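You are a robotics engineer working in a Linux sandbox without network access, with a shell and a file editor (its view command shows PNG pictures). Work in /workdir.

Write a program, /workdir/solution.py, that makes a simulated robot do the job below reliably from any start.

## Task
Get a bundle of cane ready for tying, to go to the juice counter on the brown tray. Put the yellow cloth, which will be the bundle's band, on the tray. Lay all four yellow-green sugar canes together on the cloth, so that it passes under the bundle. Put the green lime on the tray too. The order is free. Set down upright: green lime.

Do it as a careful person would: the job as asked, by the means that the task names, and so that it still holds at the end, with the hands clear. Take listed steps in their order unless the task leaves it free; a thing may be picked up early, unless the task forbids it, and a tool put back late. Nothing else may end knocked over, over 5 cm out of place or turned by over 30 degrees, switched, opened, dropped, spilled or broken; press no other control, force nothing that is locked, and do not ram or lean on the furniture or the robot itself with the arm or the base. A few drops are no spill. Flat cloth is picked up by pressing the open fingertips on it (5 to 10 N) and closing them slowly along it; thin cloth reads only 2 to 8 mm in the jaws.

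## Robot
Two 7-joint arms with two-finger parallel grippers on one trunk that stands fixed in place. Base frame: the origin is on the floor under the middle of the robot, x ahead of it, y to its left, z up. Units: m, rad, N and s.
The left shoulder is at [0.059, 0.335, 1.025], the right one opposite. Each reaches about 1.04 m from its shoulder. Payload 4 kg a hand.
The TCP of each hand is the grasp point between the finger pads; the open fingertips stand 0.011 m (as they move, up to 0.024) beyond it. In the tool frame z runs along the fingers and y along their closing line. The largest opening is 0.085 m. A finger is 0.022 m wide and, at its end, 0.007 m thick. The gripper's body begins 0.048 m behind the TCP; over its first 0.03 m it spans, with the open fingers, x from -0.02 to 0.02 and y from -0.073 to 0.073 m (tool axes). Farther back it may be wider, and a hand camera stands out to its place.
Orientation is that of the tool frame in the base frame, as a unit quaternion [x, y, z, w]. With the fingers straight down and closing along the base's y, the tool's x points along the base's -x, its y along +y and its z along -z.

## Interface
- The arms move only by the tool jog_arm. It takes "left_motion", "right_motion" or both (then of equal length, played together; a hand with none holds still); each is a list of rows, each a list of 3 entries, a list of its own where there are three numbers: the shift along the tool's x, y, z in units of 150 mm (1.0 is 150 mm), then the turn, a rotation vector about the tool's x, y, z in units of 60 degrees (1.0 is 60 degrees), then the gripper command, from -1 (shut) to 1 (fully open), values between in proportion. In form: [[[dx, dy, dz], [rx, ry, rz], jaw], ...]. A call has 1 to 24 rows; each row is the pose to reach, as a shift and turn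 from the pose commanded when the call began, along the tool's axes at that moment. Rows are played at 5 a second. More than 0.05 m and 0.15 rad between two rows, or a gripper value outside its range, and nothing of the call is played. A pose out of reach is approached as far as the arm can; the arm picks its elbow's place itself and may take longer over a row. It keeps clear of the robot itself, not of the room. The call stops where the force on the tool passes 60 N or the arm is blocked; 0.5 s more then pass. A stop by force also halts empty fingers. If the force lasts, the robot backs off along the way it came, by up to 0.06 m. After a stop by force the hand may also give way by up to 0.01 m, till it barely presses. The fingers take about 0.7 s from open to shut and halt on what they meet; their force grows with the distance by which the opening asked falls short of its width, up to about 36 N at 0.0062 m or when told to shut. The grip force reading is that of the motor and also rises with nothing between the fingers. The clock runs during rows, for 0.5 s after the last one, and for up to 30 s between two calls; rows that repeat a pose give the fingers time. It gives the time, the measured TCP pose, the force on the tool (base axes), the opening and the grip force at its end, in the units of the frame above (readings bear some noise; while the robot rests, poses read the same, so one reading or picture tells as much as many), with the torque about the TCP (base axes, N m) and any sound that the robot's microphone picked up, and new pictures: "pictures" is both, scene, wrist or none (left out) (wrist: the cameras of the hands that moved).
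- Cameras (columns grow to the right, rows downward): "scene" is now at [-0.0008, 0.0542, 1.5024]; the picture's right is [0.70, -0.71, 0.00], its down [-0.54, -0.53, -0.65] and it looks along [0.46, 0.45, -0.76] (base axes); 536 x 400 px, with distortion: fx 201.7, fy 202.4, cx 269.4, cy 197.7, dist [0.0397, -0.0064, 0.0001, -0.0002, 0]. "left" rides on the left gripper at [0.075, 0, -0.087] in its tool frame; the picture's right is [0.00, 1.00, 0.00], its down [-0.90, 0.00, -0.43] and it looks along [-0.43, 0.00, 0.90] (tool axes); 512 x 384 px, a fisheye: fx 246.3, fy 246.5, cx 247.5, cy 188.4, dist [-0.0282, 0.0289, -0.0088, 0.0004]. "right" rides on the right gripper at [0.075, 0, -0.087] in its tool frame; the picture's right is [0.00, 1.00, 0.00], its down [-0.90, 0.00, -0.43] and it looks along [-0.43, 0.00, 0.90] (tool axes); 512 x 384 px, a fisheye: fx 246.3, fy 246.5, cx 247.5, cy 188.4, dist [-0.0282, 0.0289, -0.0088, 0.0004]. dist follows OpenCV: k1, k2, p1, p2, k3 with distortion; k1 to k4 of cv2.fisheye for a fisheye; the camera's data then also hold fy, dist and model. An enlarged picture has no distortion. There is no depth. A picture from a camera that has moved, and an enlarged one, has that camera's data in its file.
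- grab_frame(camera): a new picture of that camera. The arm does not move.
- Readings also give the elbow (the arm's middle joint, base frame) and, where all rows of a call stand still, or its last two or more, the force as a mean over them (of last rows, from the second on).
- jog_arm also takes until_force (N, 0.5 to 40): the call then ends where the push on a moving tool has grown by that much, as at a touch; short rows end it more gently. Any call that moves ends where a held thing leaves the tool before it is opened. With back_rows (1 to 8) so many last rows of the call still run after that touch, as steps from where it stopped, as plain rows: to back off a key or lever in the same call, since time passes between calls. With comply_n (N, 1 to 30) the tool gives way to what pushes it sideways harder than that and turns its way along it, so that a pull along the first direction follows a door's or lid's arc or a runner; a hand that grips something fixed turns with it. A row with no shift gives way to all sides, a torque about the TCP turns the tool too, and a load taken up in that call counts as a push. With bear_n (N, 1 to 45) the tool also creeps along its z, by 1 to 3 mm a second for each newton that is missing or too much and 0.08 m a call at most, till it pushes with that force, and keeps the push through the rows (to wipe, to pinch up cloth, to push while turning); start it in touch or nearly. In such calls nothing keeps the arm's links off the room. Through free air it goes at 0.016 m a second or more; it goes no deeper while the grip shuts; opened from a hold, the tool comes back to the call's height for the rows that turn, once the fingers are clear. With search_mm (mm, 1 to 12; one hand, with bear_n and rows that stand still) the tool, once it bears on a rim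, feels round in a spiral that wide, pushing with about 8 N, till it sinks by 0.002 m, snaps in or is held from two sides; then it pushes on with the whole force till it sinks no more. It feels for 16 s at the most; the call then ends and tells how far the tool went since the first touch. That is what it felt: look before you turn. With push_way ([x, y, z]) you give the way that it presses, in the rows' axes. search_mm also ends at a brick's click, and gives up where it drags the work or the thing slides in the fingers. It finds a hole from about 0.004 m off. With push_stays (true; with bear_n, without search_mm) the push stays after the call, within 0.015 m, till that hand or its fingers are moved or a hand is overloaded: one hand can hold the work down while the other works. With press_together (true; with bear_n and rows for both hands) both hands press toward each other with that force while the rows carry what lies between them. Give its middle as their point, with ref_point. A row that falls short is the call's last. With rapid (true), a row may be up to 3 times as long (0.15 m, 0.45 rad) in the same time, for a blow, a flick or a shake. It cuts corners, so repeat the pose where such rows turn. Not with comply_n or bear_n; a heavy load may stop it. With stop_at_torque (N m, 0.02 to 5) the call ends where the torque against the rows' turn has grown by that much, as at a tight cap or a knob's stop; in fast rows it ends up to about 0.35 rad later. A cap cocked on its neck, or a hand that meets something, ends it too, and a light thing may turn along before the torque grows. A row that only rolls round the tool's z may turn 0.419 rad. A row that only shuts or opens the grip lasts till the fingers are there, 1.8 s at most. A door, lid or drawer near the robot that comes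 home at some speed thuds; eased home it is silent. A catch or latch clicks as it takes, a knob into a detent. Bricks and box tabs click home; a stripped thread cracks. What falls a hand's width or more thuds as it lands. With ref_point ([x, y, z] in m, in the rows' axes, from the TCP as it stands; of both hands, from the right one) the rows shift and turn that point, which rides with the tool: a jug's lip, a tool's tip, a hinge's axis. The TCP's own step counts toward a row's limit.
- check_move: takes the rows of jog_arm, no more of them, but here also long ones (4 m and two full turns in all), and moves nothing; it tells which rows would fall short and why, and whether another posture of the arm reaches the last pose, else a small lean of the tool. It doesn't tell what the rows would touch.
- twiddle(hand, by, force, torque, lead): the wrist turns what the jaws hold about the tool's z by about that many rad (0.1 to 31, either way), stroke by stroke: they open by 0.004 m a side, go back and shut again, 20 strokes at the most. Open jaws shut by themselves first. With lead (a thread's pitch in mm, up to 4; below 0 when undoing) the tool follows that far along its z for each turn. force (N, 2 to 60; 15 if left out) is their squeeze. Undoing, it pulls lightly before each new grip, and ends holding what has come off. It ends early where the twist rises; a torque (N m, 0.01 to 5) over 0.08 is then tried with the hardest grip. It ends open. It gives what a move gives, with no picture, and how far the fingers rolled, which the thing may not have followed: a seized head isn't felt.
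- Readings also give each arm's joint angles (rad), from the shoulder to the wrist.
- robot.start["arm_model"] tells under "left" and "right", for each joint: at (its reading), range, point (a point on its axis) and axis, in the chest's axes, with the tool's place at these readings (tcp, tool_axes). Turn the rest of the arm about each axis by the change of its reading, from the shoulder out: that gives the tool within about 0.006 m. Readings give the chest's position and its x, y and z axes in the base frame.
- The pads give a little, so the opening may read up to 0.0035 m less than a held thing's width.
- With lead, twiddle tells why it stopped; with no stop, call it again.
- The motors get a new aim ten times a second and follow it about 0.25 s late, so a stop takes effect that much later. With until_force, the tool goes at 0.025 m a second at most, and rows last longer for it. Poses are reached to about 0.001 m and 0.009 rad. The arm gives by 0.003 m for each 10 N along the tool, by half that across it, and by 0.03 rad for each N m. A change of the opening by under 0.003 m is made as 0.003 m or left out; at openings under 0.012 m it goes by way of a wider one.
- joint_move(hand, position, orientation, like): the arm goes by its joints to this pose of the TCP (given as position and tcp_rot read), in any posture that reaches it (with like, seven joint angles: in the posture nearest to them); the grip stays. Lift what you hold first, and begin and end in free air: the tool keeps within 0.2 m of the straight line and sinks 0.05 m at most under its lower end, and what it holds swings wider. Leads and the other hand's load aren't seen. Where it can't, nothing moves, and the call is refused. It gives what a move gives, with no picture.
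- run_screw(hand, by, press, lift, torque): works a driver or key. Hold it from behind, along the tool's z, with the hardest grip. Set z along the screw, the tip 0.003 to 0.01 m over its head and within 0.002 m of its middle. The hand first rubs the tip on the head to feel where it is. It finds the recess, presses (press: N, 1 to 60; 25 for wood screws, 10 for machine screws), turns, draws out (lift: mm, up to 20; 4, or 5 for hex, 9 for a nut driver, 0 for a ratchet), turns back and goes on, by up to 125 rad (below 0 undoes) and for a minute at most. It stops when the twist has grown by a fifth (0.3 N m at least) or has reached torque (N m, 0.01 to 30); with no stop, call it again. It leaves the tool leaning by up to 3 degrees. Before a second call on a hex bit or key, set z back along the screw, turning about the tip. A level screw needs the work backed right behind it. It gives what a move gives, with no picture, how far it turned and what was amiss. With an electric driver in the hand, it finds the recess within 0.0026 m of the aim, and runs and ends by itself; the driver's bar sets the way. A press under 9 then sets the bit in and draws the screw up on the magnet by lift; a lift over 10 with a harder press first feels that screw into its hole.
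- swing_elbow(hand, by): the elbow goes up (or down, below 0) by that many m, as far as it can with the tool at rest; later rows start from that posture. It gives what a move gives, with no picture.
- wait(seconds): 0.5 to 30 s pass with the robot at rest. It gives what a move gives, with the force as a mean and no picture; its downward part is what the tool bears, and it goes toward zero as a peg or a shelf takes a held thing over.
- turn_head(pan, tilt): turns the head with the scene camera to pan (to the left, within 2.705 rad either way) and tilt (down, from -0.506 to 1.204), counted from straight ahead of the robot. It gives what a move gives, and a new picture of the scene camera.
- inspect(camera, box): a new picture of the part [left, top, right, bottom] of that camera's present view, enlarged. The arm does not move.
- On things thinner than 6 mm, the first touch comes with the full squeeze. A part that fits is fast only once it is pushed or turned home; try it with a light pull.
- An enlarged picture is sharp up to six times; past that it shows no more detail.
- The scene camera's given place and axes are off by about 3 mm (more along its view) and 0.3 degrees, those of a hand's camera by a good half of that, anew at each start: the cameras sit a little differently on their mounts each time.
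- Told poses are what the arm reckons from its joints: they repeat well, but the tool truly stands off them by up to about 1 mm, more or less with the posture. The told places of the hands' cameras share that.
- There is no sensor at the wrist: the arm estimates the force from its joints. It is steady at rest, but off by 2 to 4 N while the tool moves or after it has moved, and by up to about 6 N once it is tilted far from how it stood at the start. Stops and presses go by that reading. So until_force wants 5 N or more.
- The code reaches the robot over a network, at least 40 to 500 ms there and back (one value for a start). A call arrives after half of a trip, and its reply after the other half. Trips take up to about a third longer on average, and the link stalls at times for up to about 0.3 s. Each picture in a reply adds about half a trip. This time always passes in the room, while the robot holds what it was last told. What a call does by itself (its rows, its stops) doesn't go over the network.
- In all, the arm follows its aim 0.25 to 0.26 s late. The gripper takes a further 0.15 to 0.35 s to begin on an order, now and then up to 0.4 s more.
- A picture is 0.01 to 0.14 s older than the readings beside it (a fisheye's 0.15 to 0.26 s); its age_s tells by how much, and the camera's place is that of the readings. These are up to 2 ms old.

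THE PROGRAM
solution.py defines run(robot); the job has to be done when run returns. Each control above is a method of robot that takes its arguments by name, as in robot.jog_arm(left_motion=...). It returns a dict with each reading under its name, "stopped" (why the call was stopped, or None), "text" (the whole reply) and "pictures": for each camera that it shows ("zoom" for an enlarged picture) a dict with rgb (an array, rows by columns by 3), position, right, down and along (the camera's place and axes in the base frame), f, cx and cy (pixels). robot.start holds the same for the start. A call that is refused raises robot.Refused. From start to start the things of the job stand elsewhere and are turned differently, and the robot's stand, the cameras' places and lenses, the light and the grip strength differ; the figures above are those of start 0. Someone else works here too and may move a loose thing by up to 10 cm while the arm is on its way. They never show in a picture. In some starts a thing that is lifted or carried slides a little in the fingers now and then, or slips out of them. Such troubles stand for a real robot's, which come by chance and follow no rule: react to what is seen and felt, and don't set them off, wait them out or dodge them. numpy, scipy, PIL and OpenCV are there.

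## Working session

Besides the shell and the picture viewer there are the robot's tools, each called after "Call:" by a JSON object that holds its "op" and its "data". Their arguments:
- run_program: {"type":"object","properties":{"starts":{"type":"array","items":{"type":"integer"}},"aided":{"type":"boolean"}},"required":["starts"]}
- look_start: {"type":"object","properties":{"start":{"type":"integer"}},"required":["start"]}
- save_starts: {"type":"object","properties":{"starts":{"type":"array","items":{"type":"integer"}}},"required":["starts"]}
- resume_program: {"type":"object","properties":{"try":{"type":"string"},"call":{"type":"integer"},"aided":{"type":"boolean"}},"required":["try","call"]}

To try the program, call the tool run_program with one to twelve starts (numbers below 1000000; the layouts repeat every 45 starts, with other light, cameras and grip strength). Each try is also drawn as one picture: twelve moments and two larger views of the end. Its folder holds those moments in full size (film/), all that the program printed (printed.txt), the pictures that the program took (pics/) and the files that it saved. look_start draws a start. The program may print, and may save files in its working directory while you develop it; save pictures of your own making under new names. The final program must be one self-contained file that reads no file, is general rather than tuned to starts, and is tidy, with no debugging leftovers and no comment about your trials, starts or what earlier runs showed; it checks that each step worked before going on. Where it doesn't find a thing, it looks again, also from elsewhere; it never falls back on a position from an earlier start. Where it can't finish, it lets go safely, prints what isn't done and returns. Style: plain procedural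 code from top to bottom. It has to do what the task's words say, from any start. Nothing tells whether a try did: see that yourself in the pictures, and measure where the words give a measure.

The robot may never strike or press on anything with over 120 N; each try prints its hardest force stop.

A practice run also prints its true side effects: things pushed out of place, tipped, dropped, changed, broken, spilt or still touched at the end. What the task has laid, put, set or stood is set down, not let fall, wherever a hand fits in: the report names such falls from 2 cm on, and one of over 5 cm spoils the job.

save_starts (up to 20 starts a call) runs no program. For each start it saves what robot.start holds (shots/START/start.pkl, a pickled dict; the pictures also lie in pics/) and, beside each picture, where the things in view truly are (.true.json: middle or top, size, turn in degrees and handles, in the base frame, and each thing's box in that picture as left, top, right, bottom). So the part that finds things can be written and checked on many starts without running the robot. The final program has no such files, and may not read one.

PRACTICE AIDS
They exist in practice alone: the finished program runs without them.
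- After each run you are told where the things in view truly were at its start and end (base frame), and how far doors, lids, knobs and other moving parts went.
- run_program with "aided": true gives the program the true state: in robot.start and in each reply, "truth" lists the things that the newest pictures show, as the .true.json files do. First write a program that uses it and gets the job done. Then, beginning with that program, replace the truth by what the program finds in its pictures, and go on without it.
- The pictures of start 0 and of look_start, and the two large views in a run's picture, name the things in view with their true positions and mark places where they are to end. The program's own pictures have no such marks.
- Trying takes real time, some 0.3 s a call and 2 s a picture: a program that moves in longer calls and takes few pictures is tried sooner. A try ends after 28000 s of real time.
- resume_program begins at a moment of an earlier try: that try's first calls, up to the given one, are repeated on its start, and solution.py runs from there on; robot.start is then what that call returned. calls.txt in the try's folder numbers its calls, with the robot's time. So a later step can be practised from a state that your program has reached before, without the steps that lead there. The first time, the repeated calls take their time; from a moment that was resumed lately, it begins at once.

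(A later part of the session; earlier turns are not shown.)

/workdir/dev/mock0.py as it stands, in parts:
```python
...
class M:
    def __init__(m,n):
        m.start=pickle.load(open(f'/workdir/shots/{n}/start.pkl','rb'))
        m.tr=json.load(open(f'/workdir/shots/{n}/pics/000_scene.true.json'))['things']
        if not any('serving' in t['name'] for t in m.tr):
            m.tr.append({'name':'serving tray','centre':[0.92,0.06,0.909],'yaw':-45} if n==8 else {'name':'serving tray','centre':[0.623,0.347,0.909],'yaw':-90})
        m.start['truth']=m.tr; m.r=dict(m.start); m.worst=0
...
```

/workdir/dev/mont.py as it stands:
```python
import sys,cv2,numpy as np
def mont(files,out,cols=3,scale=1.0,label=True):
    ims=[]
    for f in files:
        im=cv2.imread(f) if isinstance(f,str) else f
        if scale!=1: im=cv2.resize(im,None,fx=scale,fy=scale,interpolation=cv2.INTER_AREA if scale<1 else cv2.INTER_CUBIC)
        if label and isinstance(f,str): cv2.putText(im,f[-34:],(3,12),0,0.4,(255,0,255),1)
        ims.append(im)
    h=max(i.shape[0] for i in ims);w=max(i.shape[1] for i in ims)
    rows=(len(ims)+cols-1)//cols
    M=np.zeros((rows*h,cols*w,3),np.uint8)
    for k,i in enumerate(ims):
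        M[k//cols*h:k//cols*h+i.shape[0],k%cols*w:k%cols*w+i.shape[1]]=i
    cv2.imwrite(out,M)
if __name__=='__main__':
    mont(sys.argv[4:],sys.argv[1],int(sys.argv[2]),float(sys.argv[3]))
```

Call:
{"op": "run_program", "data": {"starts": [0,3,4,8,15,28], "aided": true}}

```text
start 0: the program ran to its end; ended at 162 s after 62 calls; force stops 3, the hardest at 60 N; side effects: none; picture: runs/008_start0/film.png
truly, at the start (base frame, m): yellow wiping cloth middle [0.459, 0.456, 0.901], its own corners [[0.3, 0.459, 0.901], [0.45, 0.301, 0.902], [0.61, 0.452, 0.901], [0.46, 0.61, 0.902]], 100% lying open; tray1 top [0.226, 0.707, 0.904], turned -135.0 degrees; sugar cane middle [0.643, 0.417, 0.914], turned -45.0 degrees; sugar cane middle [0.689, 0.371, 0.914], turned -45.0 degrees; sugar cane middle [0.735, 0.325, 0.914], turned -45.0 degrees; sugar cane middle [0.778, 0.283, 0.914], turned -45.0 degrees; green lime middle [0.82, 0.568, 0.926], turned 142.0 degrees; serving tray middle [0.226, 0.707, 0.909], turned -135.0 degrees; kitchen scale tare button middle [0.427, 0.802, 0.919], slid to -0.0 (shut 0.0, open 0.002); spray bottle middle [0.668, 0.739, 1.035], turned -45.0 degrees
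truly, at the end (base frame, m): yellow wiping cloth middle [0.27, 0.662, 0.906], its own corners [[0.246, 0.796, 0.906], [0.138, 0.655, 0.906], [0.289, 0.527, 0.905], [0.291, 0.606, 0.905]], 68% lying open; tray1 top [0.226, 0.707, 0.904], turned -135.0 degrees; sugar cane middle [0.242, 0.691, 0.92], turned -43.0 degrees; sugar cane middle [0.262, 0.671, 0.92], turned -43.0 degrees; sugar cane middle [0.282, 0.65, 0.92], turned -44.0 degrees; sugar cane middle [0.304, 0.631, 0.92], turned -44.0 degrees; green lime middle [0.82, 0.568, 0.926], turned 142.0 degrees; serving tray middle [0.226, 0.707, 0.909], turned -135.0 degrees
truly, parts that move: kitchen scale tare button slides from 0 (shut) to 2 (open) mm: -0 at the start, -0 to -0 on the way, -0 at the end; sanitiser dispenser button slides from 0 (shut) to 4 (open) mm: -0 at the start, -0 to -0 on the way, -0 at the end; spray bottle trigger turns from 0 (shut) to 20 (open) degrees: -0 at the start, -0 to -0 on the way, -0 at the end; vegetable bench top drawer slides from 0 (shut) to 432 (open) mm: 0 at the start, 0 to 0 on the way, 0 at the end; salad spinner crank turns from 0 (shut) to 360 (open) degrees: 0 at the start, 0 to 0 on the way, 0 at the end; vegetable bench middle drawer slides from 0 (shut) to 432 (open) mm: 0 at the start, 0 to 0 on the way, 0 at the end
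90), ([0.735, 0.325, 0.914], -45.0, 90), ([0.778, 0.283, 0.914], -45.0, 90)]
grip t 110.9 left [0.7337 0.3239 0.9269] F [-0.1, -1.0, 2.3] open 0.0271 q [-0.   0.9 -0.3  0.8  0.3  1.3 -1. ]
over t 115.6 left [0.2826 0.6485 0.9676] F [-1.1, -0.6, -1.2] open 0.0271 q [-1.2  0.2 -0.2  1.9  0.   0.9  0.2]
    [([0.222, 0.711, 0.92], -45.0, 90), ([0.253, 0.68, 0.92], -45.0, 90), ([0.284, 0.65, 0.955], -45.0, 90), ([0.778, 0.283, 0.914], -45.0, 90)] want [0.283 0.65  0.92 ]
stopped stopped in row 4 (left hand): the force on the tool changed by as much as was asked; the commanded pose now li
   down [ 0.0003  0.0009 -0.0006] [-1.3, -0.1, -1.9]
    120.9 [([0.222, 0.711, 0.92], -45.0, 90), ([0.252, 0.682, 0.92], -46.0, 90), ([0.283, 0.65, 0.92], -45.0, 90), ([0.778, 0.283, 0.914], -45.0, 90)]
grip t 131.4 left [0.7751 0.2792 0.9278] F [-1.6, -0.8, 0.6] open 0.0271 q [ 0.1  1.  -0.4  0.7  0.6  1.3 -1.1]
over t 136.3 left [0.3091 0.6157 0.966 ] F [2.2, -0.4, -3.1] open 0.0271 q [-1.2  0.1 -0.4  2.1  0.   0.7  0. ]
    [([0.222, 0.711, 0.92], -45.0, 90), ([0.252, 0.682, 0.92], -46.0, 90), ([0.283, 0.65, 0.92], -45.0, 90), ([0.312, 0.619, 0.953], -45.0, 91)] want [0.313 0.62  0.92 ]
stopped stopped in row 4 (left hand): the force on the tool changed by as much as was asked; the commanded pose now li
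   down [ 0.0006  0.0008 -0.0004] [0.7, -0.1, 0.3]
    142.6 [([0.222, 0.711, 0.92], -45.0, 90), ([0.252, 0.682, 0.92], -46.0, 90), ([0.282, 0.651, 0.92], -46.0, 90), ([0.314, 0.621, 0.92], -45.0, 90)]
laid [([0.222, 0.711, 0.92], -45.0, 90), ([0.252, 0.682, 0.92], -46.0, 90), ([0.282, 0.651, 0.92], -46.0, 90), ([0.314, 0.621, 0.92], -45.0, 90)]
laid 145.2 [0.265, 0.667, 0.906] [[0.238, 0.811], [0.122, 0.672], [0.285, 0.524], [0.294, 0.602]] 0.923 0.77
pushed t 149.5 left [0.3144 0.6133 0.9351] F [1.2, -1.0, -1.2] open 0.0 q [-1.2  0.2 -0.5  2.   0.2  0.8 -0.1]
pushed [([0.222, 0.712, 0.92], -45.0, 90), ([0.252, 0.682, 0.92], -46.0, 90), ([0.278, 0.655, 0.92], -47.0, 90), ([0.3, 0.635, 0.92], -47.0, 90)]
pushed 151.9 [0.262, 0.67, 0.906] [[0.238, 0.811], [0.122, 0.672], [0.283, 0.532], [0.286, 0.611]] 0.923 0.73
pushed t 156.5 left [0.2215 0.7068 0.9351] F [-1.2, 2.7, -0.7] open 0.0 q [-1.4  0.3 -0.2  1.9  0.   0.8  0.4]
pushed [([0.242, 0.691, 0.92], -43.0, 90), ([0.262, 0.671, 0.92], -43.0, 90), ([0.282, 0.65, 0.92], -44.0, 90), ([0.304, 0.631, 0.92], -44.0, 90)]
pushed 158.8 [0.27, 0.662, 0.906] [[0.246, 0.796], [0.138, 0.655], [0.289, 0.527], [0.291, 0.606]] 0.923 0.68

start 3: the program ran to its end; ended at 220 s after 94 calls; force stops 0; side effects: none; picture: runs/008_start3/film.png
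truly, at the start (base frame, m): yellow wiping cloth middle [0.697, -0.002, 0.901], its own corners [[0.586, 0.112, 0.901], [0.581, -0.106, 0.902], [0.801, -0.112, 0.901], [0.806, 0.106, 0.902]], 100% lying open; tray1 top [0.71, 0.34, 0.904], turned 180.0 degrees; sugar cane middle [0.8, -0.16, 0.914], turned -90.0 degrees; sugar cane middle [0.8, -0.225, 0.914], turned -90.0 degrees; sugar cane middle [0.8, -0.29, 0.914], turned -90.0 degrees; sugar cane middle [0.8, -0.35, 0.914], turned -90.0 degrees; green lime middle [0.95, 0.126, 0.926], turned 107.0 degrees; serving tray middle [0.71, 0.34, 0.909], turned 180.0 degrees
truly, at the end (base frame, m): yellow wiping cloth middle [0.71, 0.276, 0.905], its own corners [[0.816, 0.379, 0.905], [0.601, 0.374, 0.906], [0.604, 0.182, 0.905], [0.822, 0.185, 0.906]], 91% lying open; tray1 top [0.71, 0.34, 0.904], turned 180.0 degrees; sugar cane middle [0.711, 0.318, 0.919], turned -90.0 degrees; sugar cane middle [0.711, 0.289, 0.919], turned -90.0 degrees; sugar cane middle [0.711, 0.26, 0.919], turned -90.0 degrees; sugar cane middle [0.71, 0.231, 0.919], turned -90.0 degrees; green lime middle [0.771, 0.465, 0.93], turned 131.0 degrees
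truly, parts that move: spray bottle trigger turns from 0 (shut) to 20 (open) degrees: -0 at the start, -0 to -0 on the way, -0 at the end; sanitiser dispenser button slides from 0 (shut) to 4 (open) mm: -0 at the start, -0 to -0 on the way, -0 at the end; vegetable bench top drawer slides from 0 (shut) to 432 (open) mm: 0 at the start, 0 to 0 on the way, 0 at the end; salad spinner crank turns from 0 (shut) to 360 (open) degrees: 0 at the start, 0 to 0 on the way, 0 at the end; kitchen scale tare button slides from 0 (shut) to 2 (open) mm: -0 at the start, -0 to -0 on the way, -0 at the end; vegetable bench middle drawer slides from 0 (shut) to 432 (open) mm: 0 at the start, 0 to 0 on the way, 0 at the end
.919], -90.0, 90), ([0.8, -0.35, 0.914], -90.0, 90)]
grip t 176.3 right [ 0.797  -0.3501  0.9264] F [0.1, 1.4, 0.0] open 0.0276 q [ 0.2  1.   0.8  0.7 -0.7  1.3  0.3]
over t 179.9 right [ 0.6923 -0.0024  0.9649] F [-0.4, 0.7, -1.0] open 0.0276 q [ 0.8  1.   0.9  0.7 -0.7  1.4 -0.2]
    [([0.711, 0.345, 0.919], -91.0, 90), ([0.71, 0.303, 0.919], -91.0, 90), ([0.71, 0.259, 0.919], -90.0, 90), ([0.695, -0.002, 0.953], -90.0, 91)] want [ 0.697 -0.002  0.914]
stopped stopped in row 4 (right hand): the force on the tool changed by as much as was asked; the commanded pose now l
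   down [0.0008 0.     0.0004] [0.9, 0.1, -1.0]
    184.7 [([0.711, 0.345, 0.919], -91.0, 90), ([0.71, 0.303, 0.919], -91.0, 90), ([0.71, 0.259, 0.919], -90.0, 90), ([0.699, -0.002, 0.914], -90.0, 90)]
grip t 194.9 left [ 0.6962 -0.0013  0.927 ] F [-1.0, -0.4, 0.5] open 0.0276 q [-2.3 -1.2 -1.8  0.7 -1.1  1.5 -0.1]
over t 197.8 left [0.7067 0.2169 0.9684] F [0.1, 0.0, -0.8] open 0.0276 q [-2.5 -1.  -1.7  1.  -1.1  1.5  0.4]
    [([0.711, 0.345, 0.919], -91.0, 90), ([0.71, 0.303, 0.919], -91.0, 90), ([0.71, 0.259, 0.919], -90.0, 90), ([0.709, 0.217, 0.956], -90.0, 90)] want [0.71  0.217 0.92 ]
stopped stopped in row 4 (left hand): the force on the tool changed by as much as was asked; the commanded pose now li
   down [-0.0002 -0.0004 -0.0015] [-1.9, -0.1, -0.1]
    202.7 [([0.711, 0.345, 0.919], -91.0, 90), ([0.71, 0.303, 0.919], -91.0, 90), ([0.71, 0.262, 0.919], -90.0, 90), ([0.709, 0.217, 0.919], -90.0, 90)]
laid [([0.711, 0.345, 0.919], -91.0, 90), ([0.71, 0.303, 0.919], -91.0, 90), ([0.71, 0.262, 0.919], -90.0, 90), ([0.709, 0.217, 0.919], -90.0, 90)]
laid 204.3 [0.71, 0.282, 0.905] [[0.811, 0.396], [0.604, 0.395], [0.603, 0.175], [0.821, 0.178]] 0.912 1.0
pushed t 208.2 left [0.7066 0.2113 0.9354] F [-2.6, -2.4, 0.0] open 0.0 q [-2.5 -1.1 -1.8  1.  -1.1  1.5  0.3]
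pushed [([0.711, 0.345, 0.919], -91.0, 90), ([0.71, 0.303, 0.919], -91.0, 90), ([0.711, 0.267, 0.919], -90.0, 90), ([0.709, 0.237, 0.919], -90.0, 90)]
pushed 210.6 [0.71, 0.287, 0.905] [[0.812, 0.396], [0.604, 0.395], [0.603, 0.189], [0.821, 0.189]] 0.912 0.96
pushed t 214.7 left [0.7064 0.3434 0.9353] F [-1.5, 2.0, 1.7] open 0.0 q [-2.7 -1.1 -1.8  1.  -1.1  1.5  0.6]
pushed [([0.711, 0.318, 0.919], -90.0, 90), ([0.711, 0.289, 0.919], -90.0, 90), ([0.711, 0.26, 0.919], -90.0, 90), ([0.71, 0.231, 0.919], -90.0, 90)]
pushed 216.9 [0.71, 0.276, 0.905] [[0.816, 0.379], [0.601, 0.374], [0.604, 0.182], [0.822, 0.185]] 0.913 0.91

start 4: the program crashed; ended at 7 s after 3 calls; force stops 0; side effects: none; picture: runs/008_start4/film.png
truly, at the start (base frame, m): yellow wiping cloth middle [0.647, -0.002, 0.901], its own corners [[0.536, 0.112, 0.901], [0.531, -0.106, 0.902], [0.751, -0.112, 0.901], [0.756, 0.106, 0.902]], 100% lying open; tray1 top [0.623, 0.347, 0.904], turned -90.0 degrees; sugar cane middle [0.75, -0.16, 0.914], turned -90.0 degrees; sugar cane middle [0.75, -0.225, 0.914], turned -90.0 degrees; sugar cane middle [0.75, -0.29, 0.914], turned -90.0 degrees; sugar cane middle [0.75, -0.35, 0.914], turned -90.0 degrees; green lime middle [0.898, 0.088, 0.926], turned -49.0 degrees
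truly, at the end (base frame, m): yellow wiping cloth middle [0.647, -0.002, 0.901], its own corners [[0.536, 0.112, 0.901], [0.531, -0.106, 0.902], [0.751, -0.112, 0.901], [0.756, 0.106, 0.902]], 100% lying open; tray1 top [0.623, 0.347, 0.904], turned -90.0 degrees; sugar cane middle [0.75, -0.16, 0.914], turned -90.0 degrees; sugar cane middle [0.75, -0.225, 0.914], turned -90.0 degrees; sugar cane middle [0.75, -0.29, 0.914], turned -90.0 degrees; sugar cane middle [0.75, -0.35, 0.914], turned -90.0 degrees; green lime middle [0.898, 0.088, 0.926], turned -49.0 degrees; spray bottle trigger middle [0.995, 0.086, 1.125], turned to -0.0 degrees (shut 0.0, open 20.0); sanitiser dispenser button middle [1.009, -0.2, 1.345], slid to -0.0 (shut 0.0, open 0.004); spray bottle middle [0.995, 0.05, 1.035], turned -90.0 degrees
truly, parts that move: spray bottle trigger turns from 0 (shut) to 20 (open) degrees: -0 at the start, -0 to -0 on the way, -0 at the end; sanitiser dispenser button slides from 0 (shut) to 4 (open) mm: -0 at the start, -0 to -0 on the way, -0 at the end
variant (-1, 0.05)
Traceback (most recent call last):
  File "solution.py", line 107, in run
    T=np.array(K['serving']['centre']); rad=ang(T-SH[h]); ty=np.radians(K['serving']['yaw'])
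               ~^^^^^^^^^^^
KeyError: 'serving'

start 8: the program crashed; ended at 7 s after 3 calls; force stops 0; side effects: none; picture: runs/008_start8/film.png
truly, at the start (base frame, m): yellow wiping cloth middle [0.668, -0.176, 0.901], its own corners [[0.671, -0.017, 0.901], [0.513, -0.167, 0.902], [0.664, -0.327, 0.901], [0.822, -0.177, 0.902]], 100% lying open; tray1 top [0.87, 0.073, 0.904], turned 136.0 degrees; sugar cane middle [0.629, -0.361, 0.914], turned -135.0 degrees; sugar cane middle [0.583, -0.407, 0.914], turned -135.0 degrees; sugar cane middle [0.537, -0.453, 0.914], turned -135.0 degrees; sugar cane middle [0.495, -0.495, 0.914], turned -135.0 degrees; green lime middle [0.846, -0.542, 0.926], turned 12.0 degrees
truly, at the end (base frame, m): yellow wiping cloth middle [0.668, -0.176, 0.901], its own corners [[0.671, -0.017, 0.901], [0.513, -0.167, 0.902], [0.664, -0.327, 0.901], [0.822, -0.177, 0.902]], 100% lying open; tray1 top [0.87, 0.073, 0.904], turned 136.0 degrees; sugar cane middle [0.629, -0.361, 0.914], turned -135.0 degrees; sugar cane middle [0.583, -0.407, 0.914], turned -135.0 degrees; sugar cane middle [0.537, -0.453, 0.914], turned -135.0 degrees; sugar cane middle [0.495, -0.495, 0.914], turned -135.0 degrees; green lime middle [0.846, -0.542, 0.926], turned 12.0 degrees; spray bottle trigger middle [0.977, -0.359, 1.125], turned to -0.0 degrees (shut 0.0, open 20.0)
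truly, parts that move: spray bottle trigger turns from 0 (shut) to 20 (open) degrees: -0 at the start, -0 to -0 on the way, -0 at the end
variant (1, 0.06)
Traceback (most recent call last):
  File "solution.py", line 107, in run
    T=np.array(K['serving']['centre']); rad=ang(T-SH[h]); ty=np.radians(K['serving']['yaw'])
               ~^^^^^^^^^^^
KeyError: 'serving'

start 15: the program ran to its end; ended at 209 s after 94 calls; force stops 0; side effects: none; picture: runs/008_start15/film.png
truly, at the start (base frame, m): yellow wiping cloth middle [0.647, -0.002, 0.901], its own corners [[0.536, 0.112, 0.901], [0.531, -0.106, 0.902], [0.751, -0.112, 0.901], [0.756, 0.106, 0.902]], 100% lying open; tray1 top [0.66, 0.34, 0.904], turned 180.0 degrees; sugar cane middle [0.75, -0.16, 0.914], turned -90.0 degrees; sugar cane middle [0.75, -0.225, 0.914], turned -90.0 degrees; sugar cane middle [0.75, -0.29, 0.914], turned -90.0 degrees; sugar cane middle [0.75, -0.35, 0.914], turned -90.0 degrees; green lime middle [0.993, 0.162, 0.926], turned 40.0 degrees; serving tray middle [0.66, 0.34, 0.909], turned 180.0 degrees
truly, at the end (base frame, m): yellow wiping cloth middle [0.66, 0.274, 0.906], its own corners [[0.725, 0.375, 0.917], [0.558, 0.353, 0.906], [0.578, 0.168, 0.905], [0.641, 0.218, 0.905]], 66% lying open; tray1 top [0.66, 0.34, 0.904], turned 180.0 degrees; sugar cane middle [0.661, 0.318, 0.92], turned -88.0 degrees; sugar cane middle [0.662, 0.288, 0.92], turned -88.0 degrees; sugar cane middle [0.661, 0.259, 0.92], turned -89.0 degrees; sugar cane middle [0.66, 0.231, 0.92], turned -89.0 degrees; green lime middle [0.72, 0.466, 0.93], turned 62.0 degrees
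truly, parts that move: sanitiser dispenser button slides from 0 (shut) to 4 (open) mm: -0 at the start, -0 to -0 on the way, -0 at the end; spray bottle trigger turns from 0 (shut) to 20 (open) degrees: -0 at the start, -0 to -0 on the way, -0 at the end; vegetable bench top drawer slides from 0 (shut) to 432 (open) mm: 0 at the start, 0 to 0 on the way, 0 at the end; kitchen scale tare button slides from 0 (shut) to 2 (open) mm: -0 at the start, -0 to -0 on the way, -0 at the end; salad spinner crank turns from 0 (shut) to 360 (open) degrees: 0 at the start, 0 to 0 on the way, 0 at the end; vegetable bench middle drawer slides from 0 (shut) to 432 (open) mm: 0 at the start, 0 to 0 on the way, 0 at the end; salad spinner basket turns from 0 (shut) to 360 (open) degrees: 0 at the start, 0 to 0 on the way, 0 at the end; salad spinner lid turns from 0 (shut) to 85 (open) degrees: -0 at the start, -0 to -0 on the way, -0 at the end
, 90), ([0.661, 0.259, 0.92], -90.0, 90), ([0.75, -0.35, 0.914], -90.0, 90)]
grip t 166.5 right [ 0.7484 -0.3491  0.9258] F [-1.1, 0.5, -0.8] open 0.0276 q [-0.2  0.9 -0.5  0.8  0.4  1.3 -0.2]
over t 170.0 right [ 0.6445 -0.0023  0.9643] F [-1.8, 0.6, -2.0] open 0.0276 q [ 0.4  0.9 -0.4  0.8  0.4  1.4 -0.7]
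    [([0.66, 0.345, 0.92], -92.0, 90), ([0.662, 0.302, 0.92], -91.0, 90), ([0.661, 0.259, 0.92], -90.0, 90), ([0.646, -0.002, 0.953], -90.0, 91)] want [ 0.647 -0.002  0.914]
stopped stopped in row 4 (right hand): the force on the tool changed by as much as was asked; the commanded pose now l
   down [0.0002 0.0001 0.0005] [-0.9, 0.5, -1.7]
    174.7 [([0.66, 0.345, 0.92], -92.0, 90), ([0.662, 0.302, 0.92], -91.0, 90), ([0.661, 0.259, 0.92], -90.0, 90), ([0.647, -0.002, 0.914], -90.0, 90)]
grip t 184.3 left [ 0.6449 -0.002   0.9274] F [-0.6, 0.2, 1.0] open 0.0276 q [-2.2 -1.2 -1.7  0.9 -1.2  1.6 -0. ]
over t 187.0 left [0.6586 0.218  0.9654] F [-0.3, 0.8, -1.3] open 0.0276 q [-2.4 -1.  -1.7  1.2 -1.1  1.6  0.4]
    [([0.66, 0.345, 0.92], -92.0, 90), ([0.662, 0.302, 0.92], -91.0, 90), ([0.661, 0.259, 0.92], -90.0, 90), ([0.661, 0.218, 0.952], -90.0, 90)] want [0.66  0.217 0.92 ]
stopped stopped in row 4 (left hand): the force on the tool changed by as much as was asked; the commanded pose now li
   down [0.0004 0.0002 0.0003] [-1.6, 1.0, 0.1]
    191.8 [([0.66, 0.345, 0.92], -92.0, 90), ([0.662, 0.302, 0.92], -91.0, 90), ([0.661, 0.261, 0.92], -91.0, 90), ([0.66, 0.217, 0.92], -90.0, 90)]
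laid [([0.66, 0.345, 0.92], -92.0, 90), ([0.662, 0.302, 0.92], -91.0, 90), ([0.661, 0.261, 0.92], -91.0, 90), ([0.66, 0.217, 0.92], -90.0, 90)]
laid 193.4 [0.659, 0.283, 0.906] [[0.735, 0.392], [0.561, 0.387], [0.574, 0.167], [0.64, 0.212]] 0.927 0.76
pushed t 197.3 left [0.6561 0.2114 0.9352] F [-2.5, -1.8, 1.2] open 0.0 q [-2.4 -1.1 -1.7  1.2 -1.1  1.5  0.5]
pushed [([0.66, 0.346, 0.92], -92.0, 90), ([0.662, 0.303, 0.92], -91.0, 90), ([0.661, 0.266, 0.92], -92.0, 90), ([0.66, 0.237, 0.92], -92.0, 90)]
pushed 199.7 [0.66, 0.287, 0.906] [[0.735, 0.392], [0.561, 0.387], [0.577, 0.176], [0.64, 0.225]] 0.927 0.73
pushed t 203.8 left [0.6568 0.3431 0.9349] F [-2.4, 4.4, 1.7] open 0.0 q [-2.6 -1.  -1.7  1.3 -1.1  1.5  0.7]
pushed [([0.661, 0.318, 0.92], -88.0, 90), ([0.662, 0.288, 0.92], -88.0, 90), ([0.661, 0.259, 0.92], -89.0, 90), ([0.66, 0.231, 0.92], -89.0, 90)]
pushed 206.0 [0.66, 0.274, 0.906] [[0.725, 0.375], [0.558, 0.353], [0.578, 0.168], [0.641, 0.218]] 0.926 0.66

start 28: the program ran to its end; ended at 234 s after 94 calls; force stops 0; side effects: none; picture: runs/008_start28/film.png
truly, at the start (base frame, m): yellow wiping cloth middle [0.647, -0.052, 0.901], its own corners [[0.536, 0.063, 0.901], [0.531, -0.155, 0.902], [0.751, -0.162, 0.901], [0.756, 0.056, 0.902]], 100% lying open; tray1 top [0.66, 0.29, 0.904], turned -180.0 degrees; sugar cane middle [0.75, -0.21, 0.914], turned -90.0 degrees; sugar cane middle [0.75, -0.275, 0.914], turned -90.0 degrees; sugar cane middle [0.75, -0.34, 0.914], turned -90.0 degrees; sugar cane middle [0.75, -0.4, 0.914], turned -90.0 degrees; green lime middle [0.811, -0.135, 0.926], turned -149.0 degrees; serving tray middle [0.66, 0.29, 0.909], turned -180.0 degrees
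truly, at the end (base frame, m): yellow wiping cloth middle [0.66, 0.223, 0.905], its own corners [[0.547, 0.129, 0.905], [0.764, 0.122, 0.906], [0.769, 0.315, 0.905], [0.555, 0.313, 0.906]], 89% lying open; tray1 top [0.66, 0.29, 0.904], turned -180.0 degrees; sugar cane middle [0.659, 0.267, 0.919], turned -90.0 degrees; sugar cane middle [0.659, 0.239, 0.919], turned -90.0 degrees; sugar cane middle [0.661, 0.209, 0.92], turned -91.0 degrees; sugar cane middle [0.661, 0.179, 0.919], turned -90.0 degrees; green lime middle [0.72, 0.416, 0.93], turned -109.0 degrees
truly, parts that move: spray bottle trigger turns from 0 (shut) to 20 (open) degrees: -0 at the start, -0 to -0 on the way, -0 at the end; sanitiser dispenser button slides from 0 (shut) to 4 (open) mm: -0 at the start, -0 to -0 on the way, -0 at the end; kitchen scale tare button slides from 0 (shut) to 2 (open) mm: -0 at the start, -0 to -0 on the way, -0 at the end; vegetable bench top drawer slides from 0 (shut) to 432 (open) mm: 0 at the start, 0 to 0 on the way, 0 at the end; salad spinner crank turns from 0 (shut) to 360 (open) degrees: 0 at the start, 0 to 0 on the way, 0 at the end; vegetable bench middle drawer slides from 0 (shut) to 432 (open) mm: 0 at the start, 0 to 0 on the way, 0 at the end; salad spinner lid turns from 0 (shut) to 85 (open) degrees: -0 at the start, -0 to -0 on the way, -0 at the end
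 -90.0, 90), ([0.75, -0.4, 0.914], -90.0, 90)]
grip t 186.6 right [ 0.7484 -0.4     0.9259] F [-2.5, 2.0, 3.3] open 0.0274 q [-0.2  0.9 -0.4  0.8  0.3  1.3 -0. ]
over t 190.4 right [ 0.6469 -0.0517  0.9648] F [-0.2, 0.1, -0.9] open 0.0274 q [ 0.4  0.8 -0.3  0.9  0.3  1.3 -0.6]
    [([0.659, 0.296, 0.919], -91.0, 90), ([0.659, 0.253, 0.919], -90.0, 90), ([0.66, 0.209, 0.919], -90.0, 90), ([0.648, -0.051, 0.953], -91.0, 91)] want [ 0.647 -0.052  0.914]
stopped stopped in row 4 (right hand): the force on the tool changed by as much as was asked; the commanded pose now l
   down [ 0.0003 -0.0001  0.0028] [2.2, 1.1, 0.3]
    196.0 [([0.659, 0.296, 0.919], -91.0, 90), ([0.659, 0.253, 0.919], -90.0, 90), ([0.66, 0.209, 0.919], -90.0, 90), ([0.647, -0.051, 0.914], -90.0, 90)]
grip t 207.1 left [ 0.6447 -0.0513  0.9272] F [-0.1, -0.3, -0.8] open 0.0274 q [-2.2 -1.2 -1.7  0.7 -1.2  1.6 -0.2]
over t 210.1 left [0.6583 0.1672 0.966 ] F [0.5, 0.1, -2.9] open 0.0274 q [-2.4 -1.  -1.7  1.1 -1.1  1.6  0.3]
    [([0.659, 0.296, 0.919], -91.0, 90), ([0.659, 0.253, 0.919], -90.0, 90), ([0.66, 0.209, 0.919], -90.0, 90), ([0.66, 0.168, 0.953], -90.0, 91)] want [0.66  0.167 0.92 ]
stopped stopped in row 4 (left hand): the force on the tool changed by as much as was asked; the commanded pose now li
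   down [ 0.0007 -0.0003 -0.0006] [0.2, -1.1, -1.4]
    215.3 [([0.659, 0.296, 0.919], -91.0, 90), ([0.659, 0.253, 0.919], -90.0, 90), ([0.66, 0.212, 0.919], -92.0, 90), ([0.661, 0.167, 0.919], -90.0, 90)]
laid [([0.659, 0.296, 0.919], -91.0, 90), ([0.659, 0.253, 0.919], -90.0, 90), ([0.66, 0.212, 0.919], -92.0, 90), ([0.661, 0.167, 0.919], -90.0, 90)]
laid 217.2 [0.66, 0.231, 0.905] [[0.547, 0.12], [0.765, 0.115], [0.769, 0.335], [0.557, 0.337]] 0.915 1.0
pushed t 221.6 left [0.6566 0.1605 0.9351] F [0.1, -3.4, -0.5] open 0.0 q [-2.4 -1.1 -1.7  1.2 -1.1  1.5  0.3]
pushed [([0.659, 0.296, 0.919], -91.0, 90), ([0.659, 0.254, 0.919], -90.0, 90), ([0.66, 0.218, 0.919], -92.0, 90), ([0.66, 0.187, 0.919], -91.0, 90)]
pushed 224.1 [0.66, 0.237, 0.905] [[0.545, 0.139], [0.762, 0.129], [0.769, 0.335], [0.557, 0.337]] 0.915 0.94
pushed t 228.8 left [0.6566 0.2927 0.9351] F [0.6, 2.4, -1.5] open 0.0 q [-2.5 -1.  -1.7  1.3 -1.1  1.5  0.6]
pushed [([0.659, 0.267, 0.919], -90.0, 90), ([0.659, 0.239, 0.919], -90.0, 90), ([0.661, 0.209, 0.92], -91.0, 90), ([0.661, 0.179, 0.919], -90.0, 90)]
pushed 231.1 [0.66, 0.223, 0.905] [[0.547, 0.129], [0.764, 0.122], [0.769, 0.315], [0.555, 0.313]] 0.914 0.89
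```

```bash
cd /workdir; ls -l --time-style=full-iso runs/*/printed.txt runs/*/solution.py | awk '{print $7,$9}' | sort | tail -12
```

```text
08:25:21.484895946 runs/008_start8/solution.py
08:25:26.040133804 runs/008_start4/solution.py
08:25:26.730880548 runs/008_start28/solution.py
08:25:26.871905889 runs/008_start0/solution.py
08:26:06.295102011 runs/008_start4/printed.txt
08:26:06.459102018 runs/008_start8/printed.txt
08:28:03.813458432 runs/008_start3/solution.py
08:28:07.235040719 runs/008_start15/solution.py
08:41:06.895139997 runs/008_start0/printed.txt
08:45:22.187150765 runs/008_start15/printed.txt
08:45:52.315152036 runs/008_start3/printed.txt
08:45:57.167152240 runs/008_start28/printed.txt
```

```bash
cd /workdir; for s in 0 3 15 28; do echo == $s; grep -v "stopped in row . (.* hand): the force on the tool changed" runs/008_start$s/printed.txt | grep -v "^{" | awk '/0.91[49]\], -/{exit} {print}' | cut -c1-170 | head -$([ $s = 0 ] && echo 20 || echo 15); done;  python3 - <<'E'
import sys,glob; sys.path.insert(0,'dev')
from mont import mont
fs=[]
for s in (0,3,15,28):
    l=sorted(glob.glob(f'runs/008_start{s}/pics/*left.png'))
    fs+=[l[4],l[5],l[6],l[-1]]
mont(fs,'/tmp/a.png',4,0.7)
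E
```

```text
== 0
variant (1, 0.04)
tray [0.226 0.707 0.909] -135.0 a 0.7853981633974485 short along a True
touch t 13.6 left [0.3303 0.4552 0.9262] F [-1.0, -0.9, 1.7] open 0.0305 q [-0.2  0.1  0.1  2.2  0.2  0.8 -1.4]
pinch t 22.1 left [0.3311 0.4555 0.9267] F [1.7, -0.5, 6.3] open 0.0019 q [-0.2  0.1  0.1  2.2  0.2  0.8 -1.4]
a 24.7 [0.375, 0.488, 0.909] [[0.26, 0.548], [0.292, 0.368], [0.506, 0.421], [0.408, 0.604]] 0.946 0.81
end t 28.1 left [0.1572 0.7726 0.9382] F [0.0, -1.0, 0.4] open 0.0019 q [-1.1  0.4  0.5  1.8 -0.4  0.9  0.9]
dragged 31.2 [0.225, 0.667, 0.907] [[0.132, 0.785], [0.108, 0.597], [0.32, 0.558], [0.283, 0.628]] 0.928 0.77
turn -0.6551983528274339
touch t 35.2 left [0.224  0.6651 0.9184] F [-0.4, 0.2, -0.1] open 0.0852 q [-0.8  0.2  0.3  2.1 -0.   0.7 -0.3]
turned t 38.0 left [0.2673 0.6642 0.9174] F [-2.0, 0.7, 4.7] open 0.0859 q [-0.9  0.3  0.2  2.  -0.1  0.7  0.3]
turned 40.0 [0.265, 0.665, 0.907] [[0.248, 0.814], [0.123, 0.672], [0.284, 0.522], [0.292, 0.601]] 0.923 0.77
stopped stopped in row 2 (left hand): the force on the tool passed its limit at 60 N (the readings are from after the 
stopped stopped in row 5 (left hand): the force on the tool passed its limit at 60 N (the readings are from after the 
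grip t 48.1 left [0.814  0.5733 1.0269] F [0.2, -0.6, 5.7] open 0.03 q [-0.4  0.8 -0.1  0.8  0.   0.9  0. ]
stopped stopped in row 4 (left hand): the force on the tool passed its limit at 60 N (the readings are from after the 
over t 50.1 left [0.8172 0.5719 1.0203] F [-0.3, -0.5, 0.4] open 0.03 q [-0.4  0.9 -0.1  0.8  0.   0.9  0. ]
    [([0.82, 0.568, 0.926], 142.0, 0)] want [0.18  0.838 0.93 ]
   down [-0.0006 -0.0005 -0.0037] [-2.1, -1.0, 1.2]
    60.4 [([0.82, 0.568, 0.926], 142.0, 0)]
grip t 71.0 left [0.6415 0.4152 0.9269] F [0.3, -0.5, 0.6] open 0.0271 q [-0.1  0.7 -0.1  1.3  0.2  1.1 -0.8]
== 3
variant (1, 0.08)
tray [0.71  0.34  0.909] 180.0 a 7.806255641895632e-17 short along a True
touch t 12.2 left [0.6051 0.0876 0.9265] F [-1.3, -0.1, 2.3] open 0.0296 q [ 0.6  0.7  0.2  1.2 -0.   1.2 -1.2]
pinch t 22.9 left [0.6055 0.0879 0.9268] F [0.2, -1.3, 7.0] open 0.0023 q [ 0.6  0.7  0.2  1.2 -0.   1.2 -1.2]
a 25.6 [0.66, 0.093, 0.914] [[0.624, 0.2], [0.51, 0.08], [0.687, -0.051], [0.801, 0.132]] 0.98 0.91
end t 28.8 left [0.7062 0.4355 0.9361] F [-1.2, -1.6, 1.9] open 0.0021 q [-0.2  0.8  0.   1.  -0.   1.2  0.2]
dragged 31.8 [0.673, 0.315, 0.906] [[0.704, 0.463], [0.531, 0.361], [0.632, 0.17], [0.821, 0.278]] 0.921 1.0
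turn -0.5261954500376492
touch t 35.1 left [0.6715 0.3148 0.9179] F [-0.1, 1.0, 2.6] open 0.0853 q [ 0.1  0.7  0.1  1.2 -0.   1.  -0.3]
turned t 37.6 left [0.709  0.2804 0.9178] F [-1.3, 0.7, 3.6] open 0.0853 q [ 0.   0.8 -0.1  1.1  0.   1.1  0.2]
turned 39.6 [0.71, 0.282, 0.905] [[0.81, 0.396], [0.604, 0.395], [0.603, 0.175], [0.821, 0.178]] 0.913 1.0
grip t 47.3 left [0.947  0.1269 0.9286] F [-0.5, -1.8, 0.8] open 0.0481 q [ 0.2  1.1 -0.   0.6  0.1  0.6 -0. ]
over t 51.0 left [0.7674 0.464  0.9702] F [-1.7, -1.9, -1.7] open 0.0481 q [-0.2  0.6 -0.   1.6  0.   0.2 -0. ]
    [([0.771, 0.465, 0.968], 130.0, 0)] want [0.77  0.465 0.93 ]
   down [ 0.0003 -0.0003 -0.0003] [-0.3, -1.6, -0.6]
== 15
variant (1, 0.12)
tray [0.66  0.34  0.909] 180.0 a 1.196959198423997e-16 short along a True
touch t 12.3 left [0.5546 0.0883 0.9262] F [-1.9, 2.5, 1.3] open 0.03 q [ 0.8  0.7  0.4  1.4 -0.1  1.1 -1.1]
pinch t 14.2 left [0.5563 0.0877 0.9265] F [-1.3, 1.3, 7.3] open 0.002 q [ 0.8  0.7  0.4  1.4 -0.1  1.1 -1.1]
a 17.2 [0.593, 0.107, 0.928] [[0.573, 0.207], [0.454, 0.131], [0.605, -0.029], [0.691, 0.139]] 1.021 0.69
end t 20.6 left [0.6572 0.4355 0.9362] F [-0.8, 1.8, -1.1] open 0.002 q [-0.1  0.7  0.2  1.2 -0.2  1.1  0.3]
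dragged 23.6 [0.62, 0.316, 0.908] [[0.656, 0.424], [0.487, 0.355], [0.604, 0.173], [0.637, 0.247]] 0.928 0.76
turn -0.57749495543354
touch t 27.0 left [0.6185 0.3157 0.9176] F [-1.8, 0.3, 1.5] open 0.0852 q [ 0.2  0.6  0.3  1.5 -0.1  0.9 -0.2]
turned t 29.5 left [0.6587 0.28   0.9175] F [-2.1, 1.3, 2.4] open 0.0852 q [ 0.1  0.7  0.1  1.3 -0.1  1.   0.3]
turned 31.5 [0.66, 0.28, 0.908] [[0.745, 0.364], [0.565, 0.386], [0.571, 0.166], [0.637, 0.211]] 0.931 0.76
grip t 39.6 left [0.9891 0.1628 0.9291] F [-1.7, 3.9, -0.5] open 0.0492 q [ 0.2  1.2  0.1  0.6 -0.1  0.4  0.1]
over t 43.4 left [0.7155 0.4613 0.9695] F [-2.1, 3.7, -0.4] open 0.0492 q [-0.2  0.5 -0.   1.9 -0.1 -0.2  0.1]
    [([0.719, 0.462, 0.966], 63.0, 1)] want [0.72  0.465 0.93 ]
   down [0.0001 0.0007 0.0004] [-2.8, 4.3, 1.2]
== 28
variant (-1, 0.09)
tray [0.66  0.29  0.909] -180.0 a -2.7755575615628914e-17 short along a True
touch t 12.8 left [0.7312 0.0377 0.9268] F [1.1, 0.3, 0.6] open 0.0299 q [ 0.4  1.   0.   0.6 -0.1  1.3  0.4]
pinch t 19.4 left [0.7334 0.0374 0.9272] F [-0.2, 0.3, 6.1] open 0.0025 q [ 0.4  1.   0.   0.7 -0.1  1.3  0.4]
a 22.3 [0.694, 0.068, 0.921] [[0.541, 0.106], [0.657, -0.074], [0.842, 0.044], [0.714, 0.153]] 0.994 0.86
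end t 25.7 left [0.6548 0.3848 0.9376] F [0.5, -1.6, 0.0] open 0.0025 q [-0.   0.7  0.2  1.3 -0.1  1.1  0.2]
dragged 28.9 [0.666, 0.279, 0.905] [[0.513, 0.273], [0.667, 0.124], [0.81, 0.285], [0.65, 0.418]] 0.922 1.0
turn 0.7406429299905635
touch t 32.6 left [0.6656 0.28   0.918 ] F [0.2, -0.6, 0.4] open 0.0853 q [ 0.1  0.7  0.1  1.3 -0.1  1.   0.5]
turned t 35.4 left [0.6597 0.2298 0.9177] F [0.2, 0.9, 6.9] open 0.0857 q [ 0.4  0.7  0.3  1.3 -0.2  1.1 -0.4]
turned 37.5 [0.66, 0.23, 0.905] [[0.547, 0.119], [0.765, 0.115], [0.769, 0.335], [0.556, 0.325]] 0.916 1.0
grip t 46.6 left [ 0.8088 -0.1334  0.9291] F [0.4, -0.4, -0.5] open 0.0464 q [ 0.6  1.1  0.   0.6 -0.1  0.7  0. ]
over t 51.4 left [0.7163 0.4141 0.9669] F [0.2, -1.1, -2.1] open 0.0464 q [-0.1  0.5  0.1  1.7 -0.2  0.3  0.2]
    [([0.719, 0.415, 0.964], -109.0, 0)] want [0.72  0.415 0.93 ]
   down [0.0001 0.0005 0.0002] [1.3, -1.1, -0.3]
```

View /tmp/a.png

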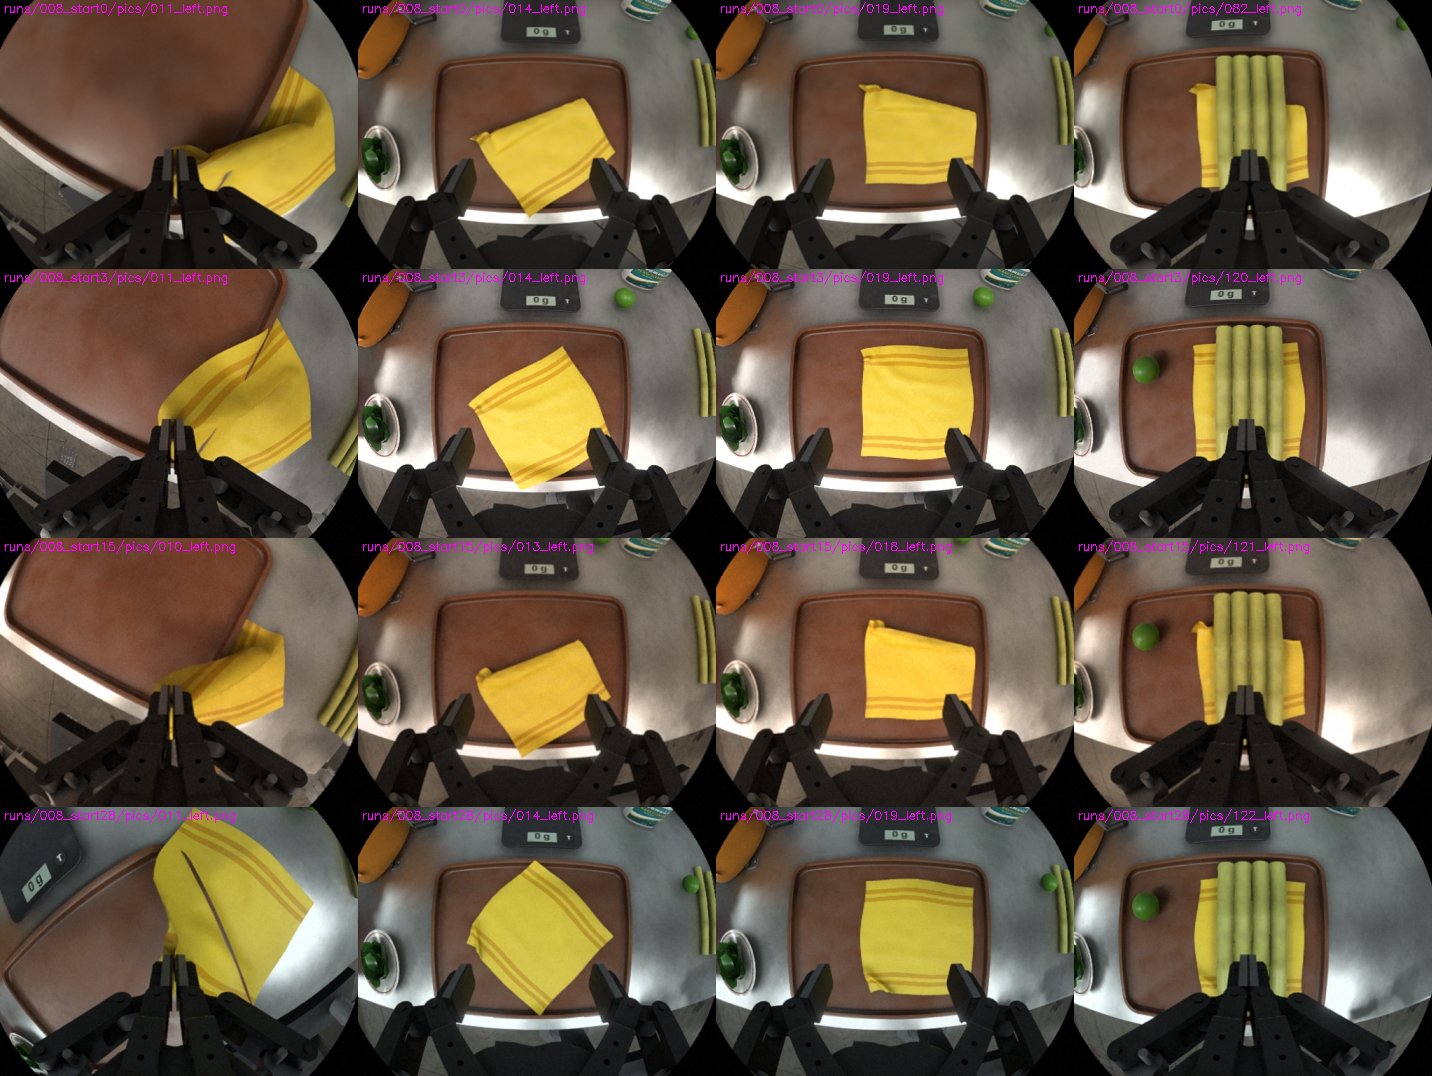

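```bash
cd /workdir; ls runs/008_start0/film | head -20 | tr '\n' ' '; cat > dev/pv.py <<'E'
import json,cv2,numpy as np
def load(f):
    j=json.load(open(f[:-4]+'.json')); p={k:(np.array(v) if isinstance(v,list) else v) for k,v in j.items()}
    p['rgb']=cv2.imread(f)[:,:,::-1].copy(); return p
def project(pic,P):
    d=np.asarray(P,float)-pic['position']
    x,y,z=d@pic['right'],d@pic['down'],d@pic['along']
    k=pic.get('dist'); f=pic['f']; fy=pic.get('fy',f)
    if pic.get('model')=='fisheye':
        r=np.hypot(x,y)+1e-12; t=np.arctan2(r,z); t2=t*t
        s=t*(1+t2*(k[0]+t2*(k[1]+t2*(k[2]+t2*k[3]))))/r; a,b=x*s,y*s; ok=t<1.2
    else:
        zz=np.maximum(z,1e-6); a,b=x/zz,y/zz; r2=a*a+b*b; ok=(z>0)&(r2<3.2)
        if k is not None and len(k):
            s=1+r2*(k[0]+r2*(k[1]+r2*k[4])); a,b=a*s,b*s
    return np.where(ok,f*a+pic['cx'],-1e4),np.where(ok,fy*b+pic['cy'],-1e4)
E
cat > dev/col.py <<'E'
import sys; sys.path.insert(0,'dev')
from pv import *
def chroma(rgb):
    l=np.log(cv2.GaussianBlur(rgb.astype(np.float32),(0,0),0.7)+6); return l[...,0]-l[...,1], l[...,2]-l[...,1], l[...,1]
def cast(rgb):
    a,b,g=chroma(rgb); m=(g>np.log(45))&(rgb.max(2)<240); c=np.zeros(2)
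    for rad in (0.3,0.15,0.08):
        k=m&(np.hypot(a-c[0],b-c[1])<rad); c=np.array([np.median(a[k]),np.median(b[k])])
    return c
img=np.full((700,900,3),255,np.uint8); img2=img.copy()
col={'yellow wiping cloth':(0,190,220),'sugar cane':(0,120,90),'green lime':(0,200,0),'serving tray':(20,50,160),'spray bottle':(200,150,0)}
casts=[]
for s in range(30):
  for c in ('scene','left','right'):
    f=f'shots/{s}/pics/000_{c}.png'; p=load(f); a,b,g=chroma(p['rgb']); w=cast(p['rgb']); casts.append(w)
    for t in json.load(open(f[:-4]+'.true.json'))['things']:
        if t['name'] not in col: continue
        C=np.array(t['centre']); rng=np.random.default_rng(0)
        if 'cane' in t['name']: y=np.radians(t['yaw']+90); P=C+np.linspace(-.11,.11,8)[:,None]*[np.cos(y),np.sin(y),0]
        elif 'lime' in t['name']: P=C+rng.normal(0,0.006,(10,3))
        elif 'bottle' in t['name']: P=C+[0,0,-0.075]+rng.normal(0,0.012,(10,3))
        else: P=C+rng.uniform(-.075,.075,(20,3))*[1,1,0]
        u,v=project(p,P)
        for x,y in zip(u.round().astype(int),v.round().astype(int)):
            if 0<=x<a.shape[1] and 0<=y<a.shape[0]:
                cv2.circle(img,(int(400+(a[y,x]-w[0])*350),int(120-(b[y,x]-w[1])*270)),1,col[t['name']],-1)
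                cv2.circle(img2,(int(400+(a[y,x])*350),int(120-(b[y,x])*270)),1,col[t['name']],-1)
for im in (img,img2):
  for k in np.arange(-1,1.4,0.2): cv2.line(im,(int(400+k*350),0),(int(400+k*350),700),(220,220,220)); cv2.putText(im,f'{k:.1f}',(int(400+k*350),695),0,0.4,(0,0,0))
  for k in np.arange(-2,0.5,0.2): cv2.line(im,(0,int(120-k*270)),(900,int(120-k*270)),(220,220,220)); cv2.putText(im,f'{k:.1f}',(0,int(120-k*270)),0,0.4,(0,0,0))
cv2.imwrite('/tmp/a.png',img); casts=np.array(casts); print(casts.min(0),casts.max(0))
E
python3 dev/col.py; python3 dev/mont.py /tmp/b.png 3 0.7 $(ls runs/008_start0/pics/*left.png | sed -n 8,10p)
```

```text
00_0s.png 01_7s.png 02_22s.png 03_40s.png 04_55s.png 05_66s.png 06_81s.png 07_96s.png 08_111s.png 09_136s.png 10_154s.png 11_162s.png [-0.05815697 -0.13750792] [0.11881518 0.04431772]
```

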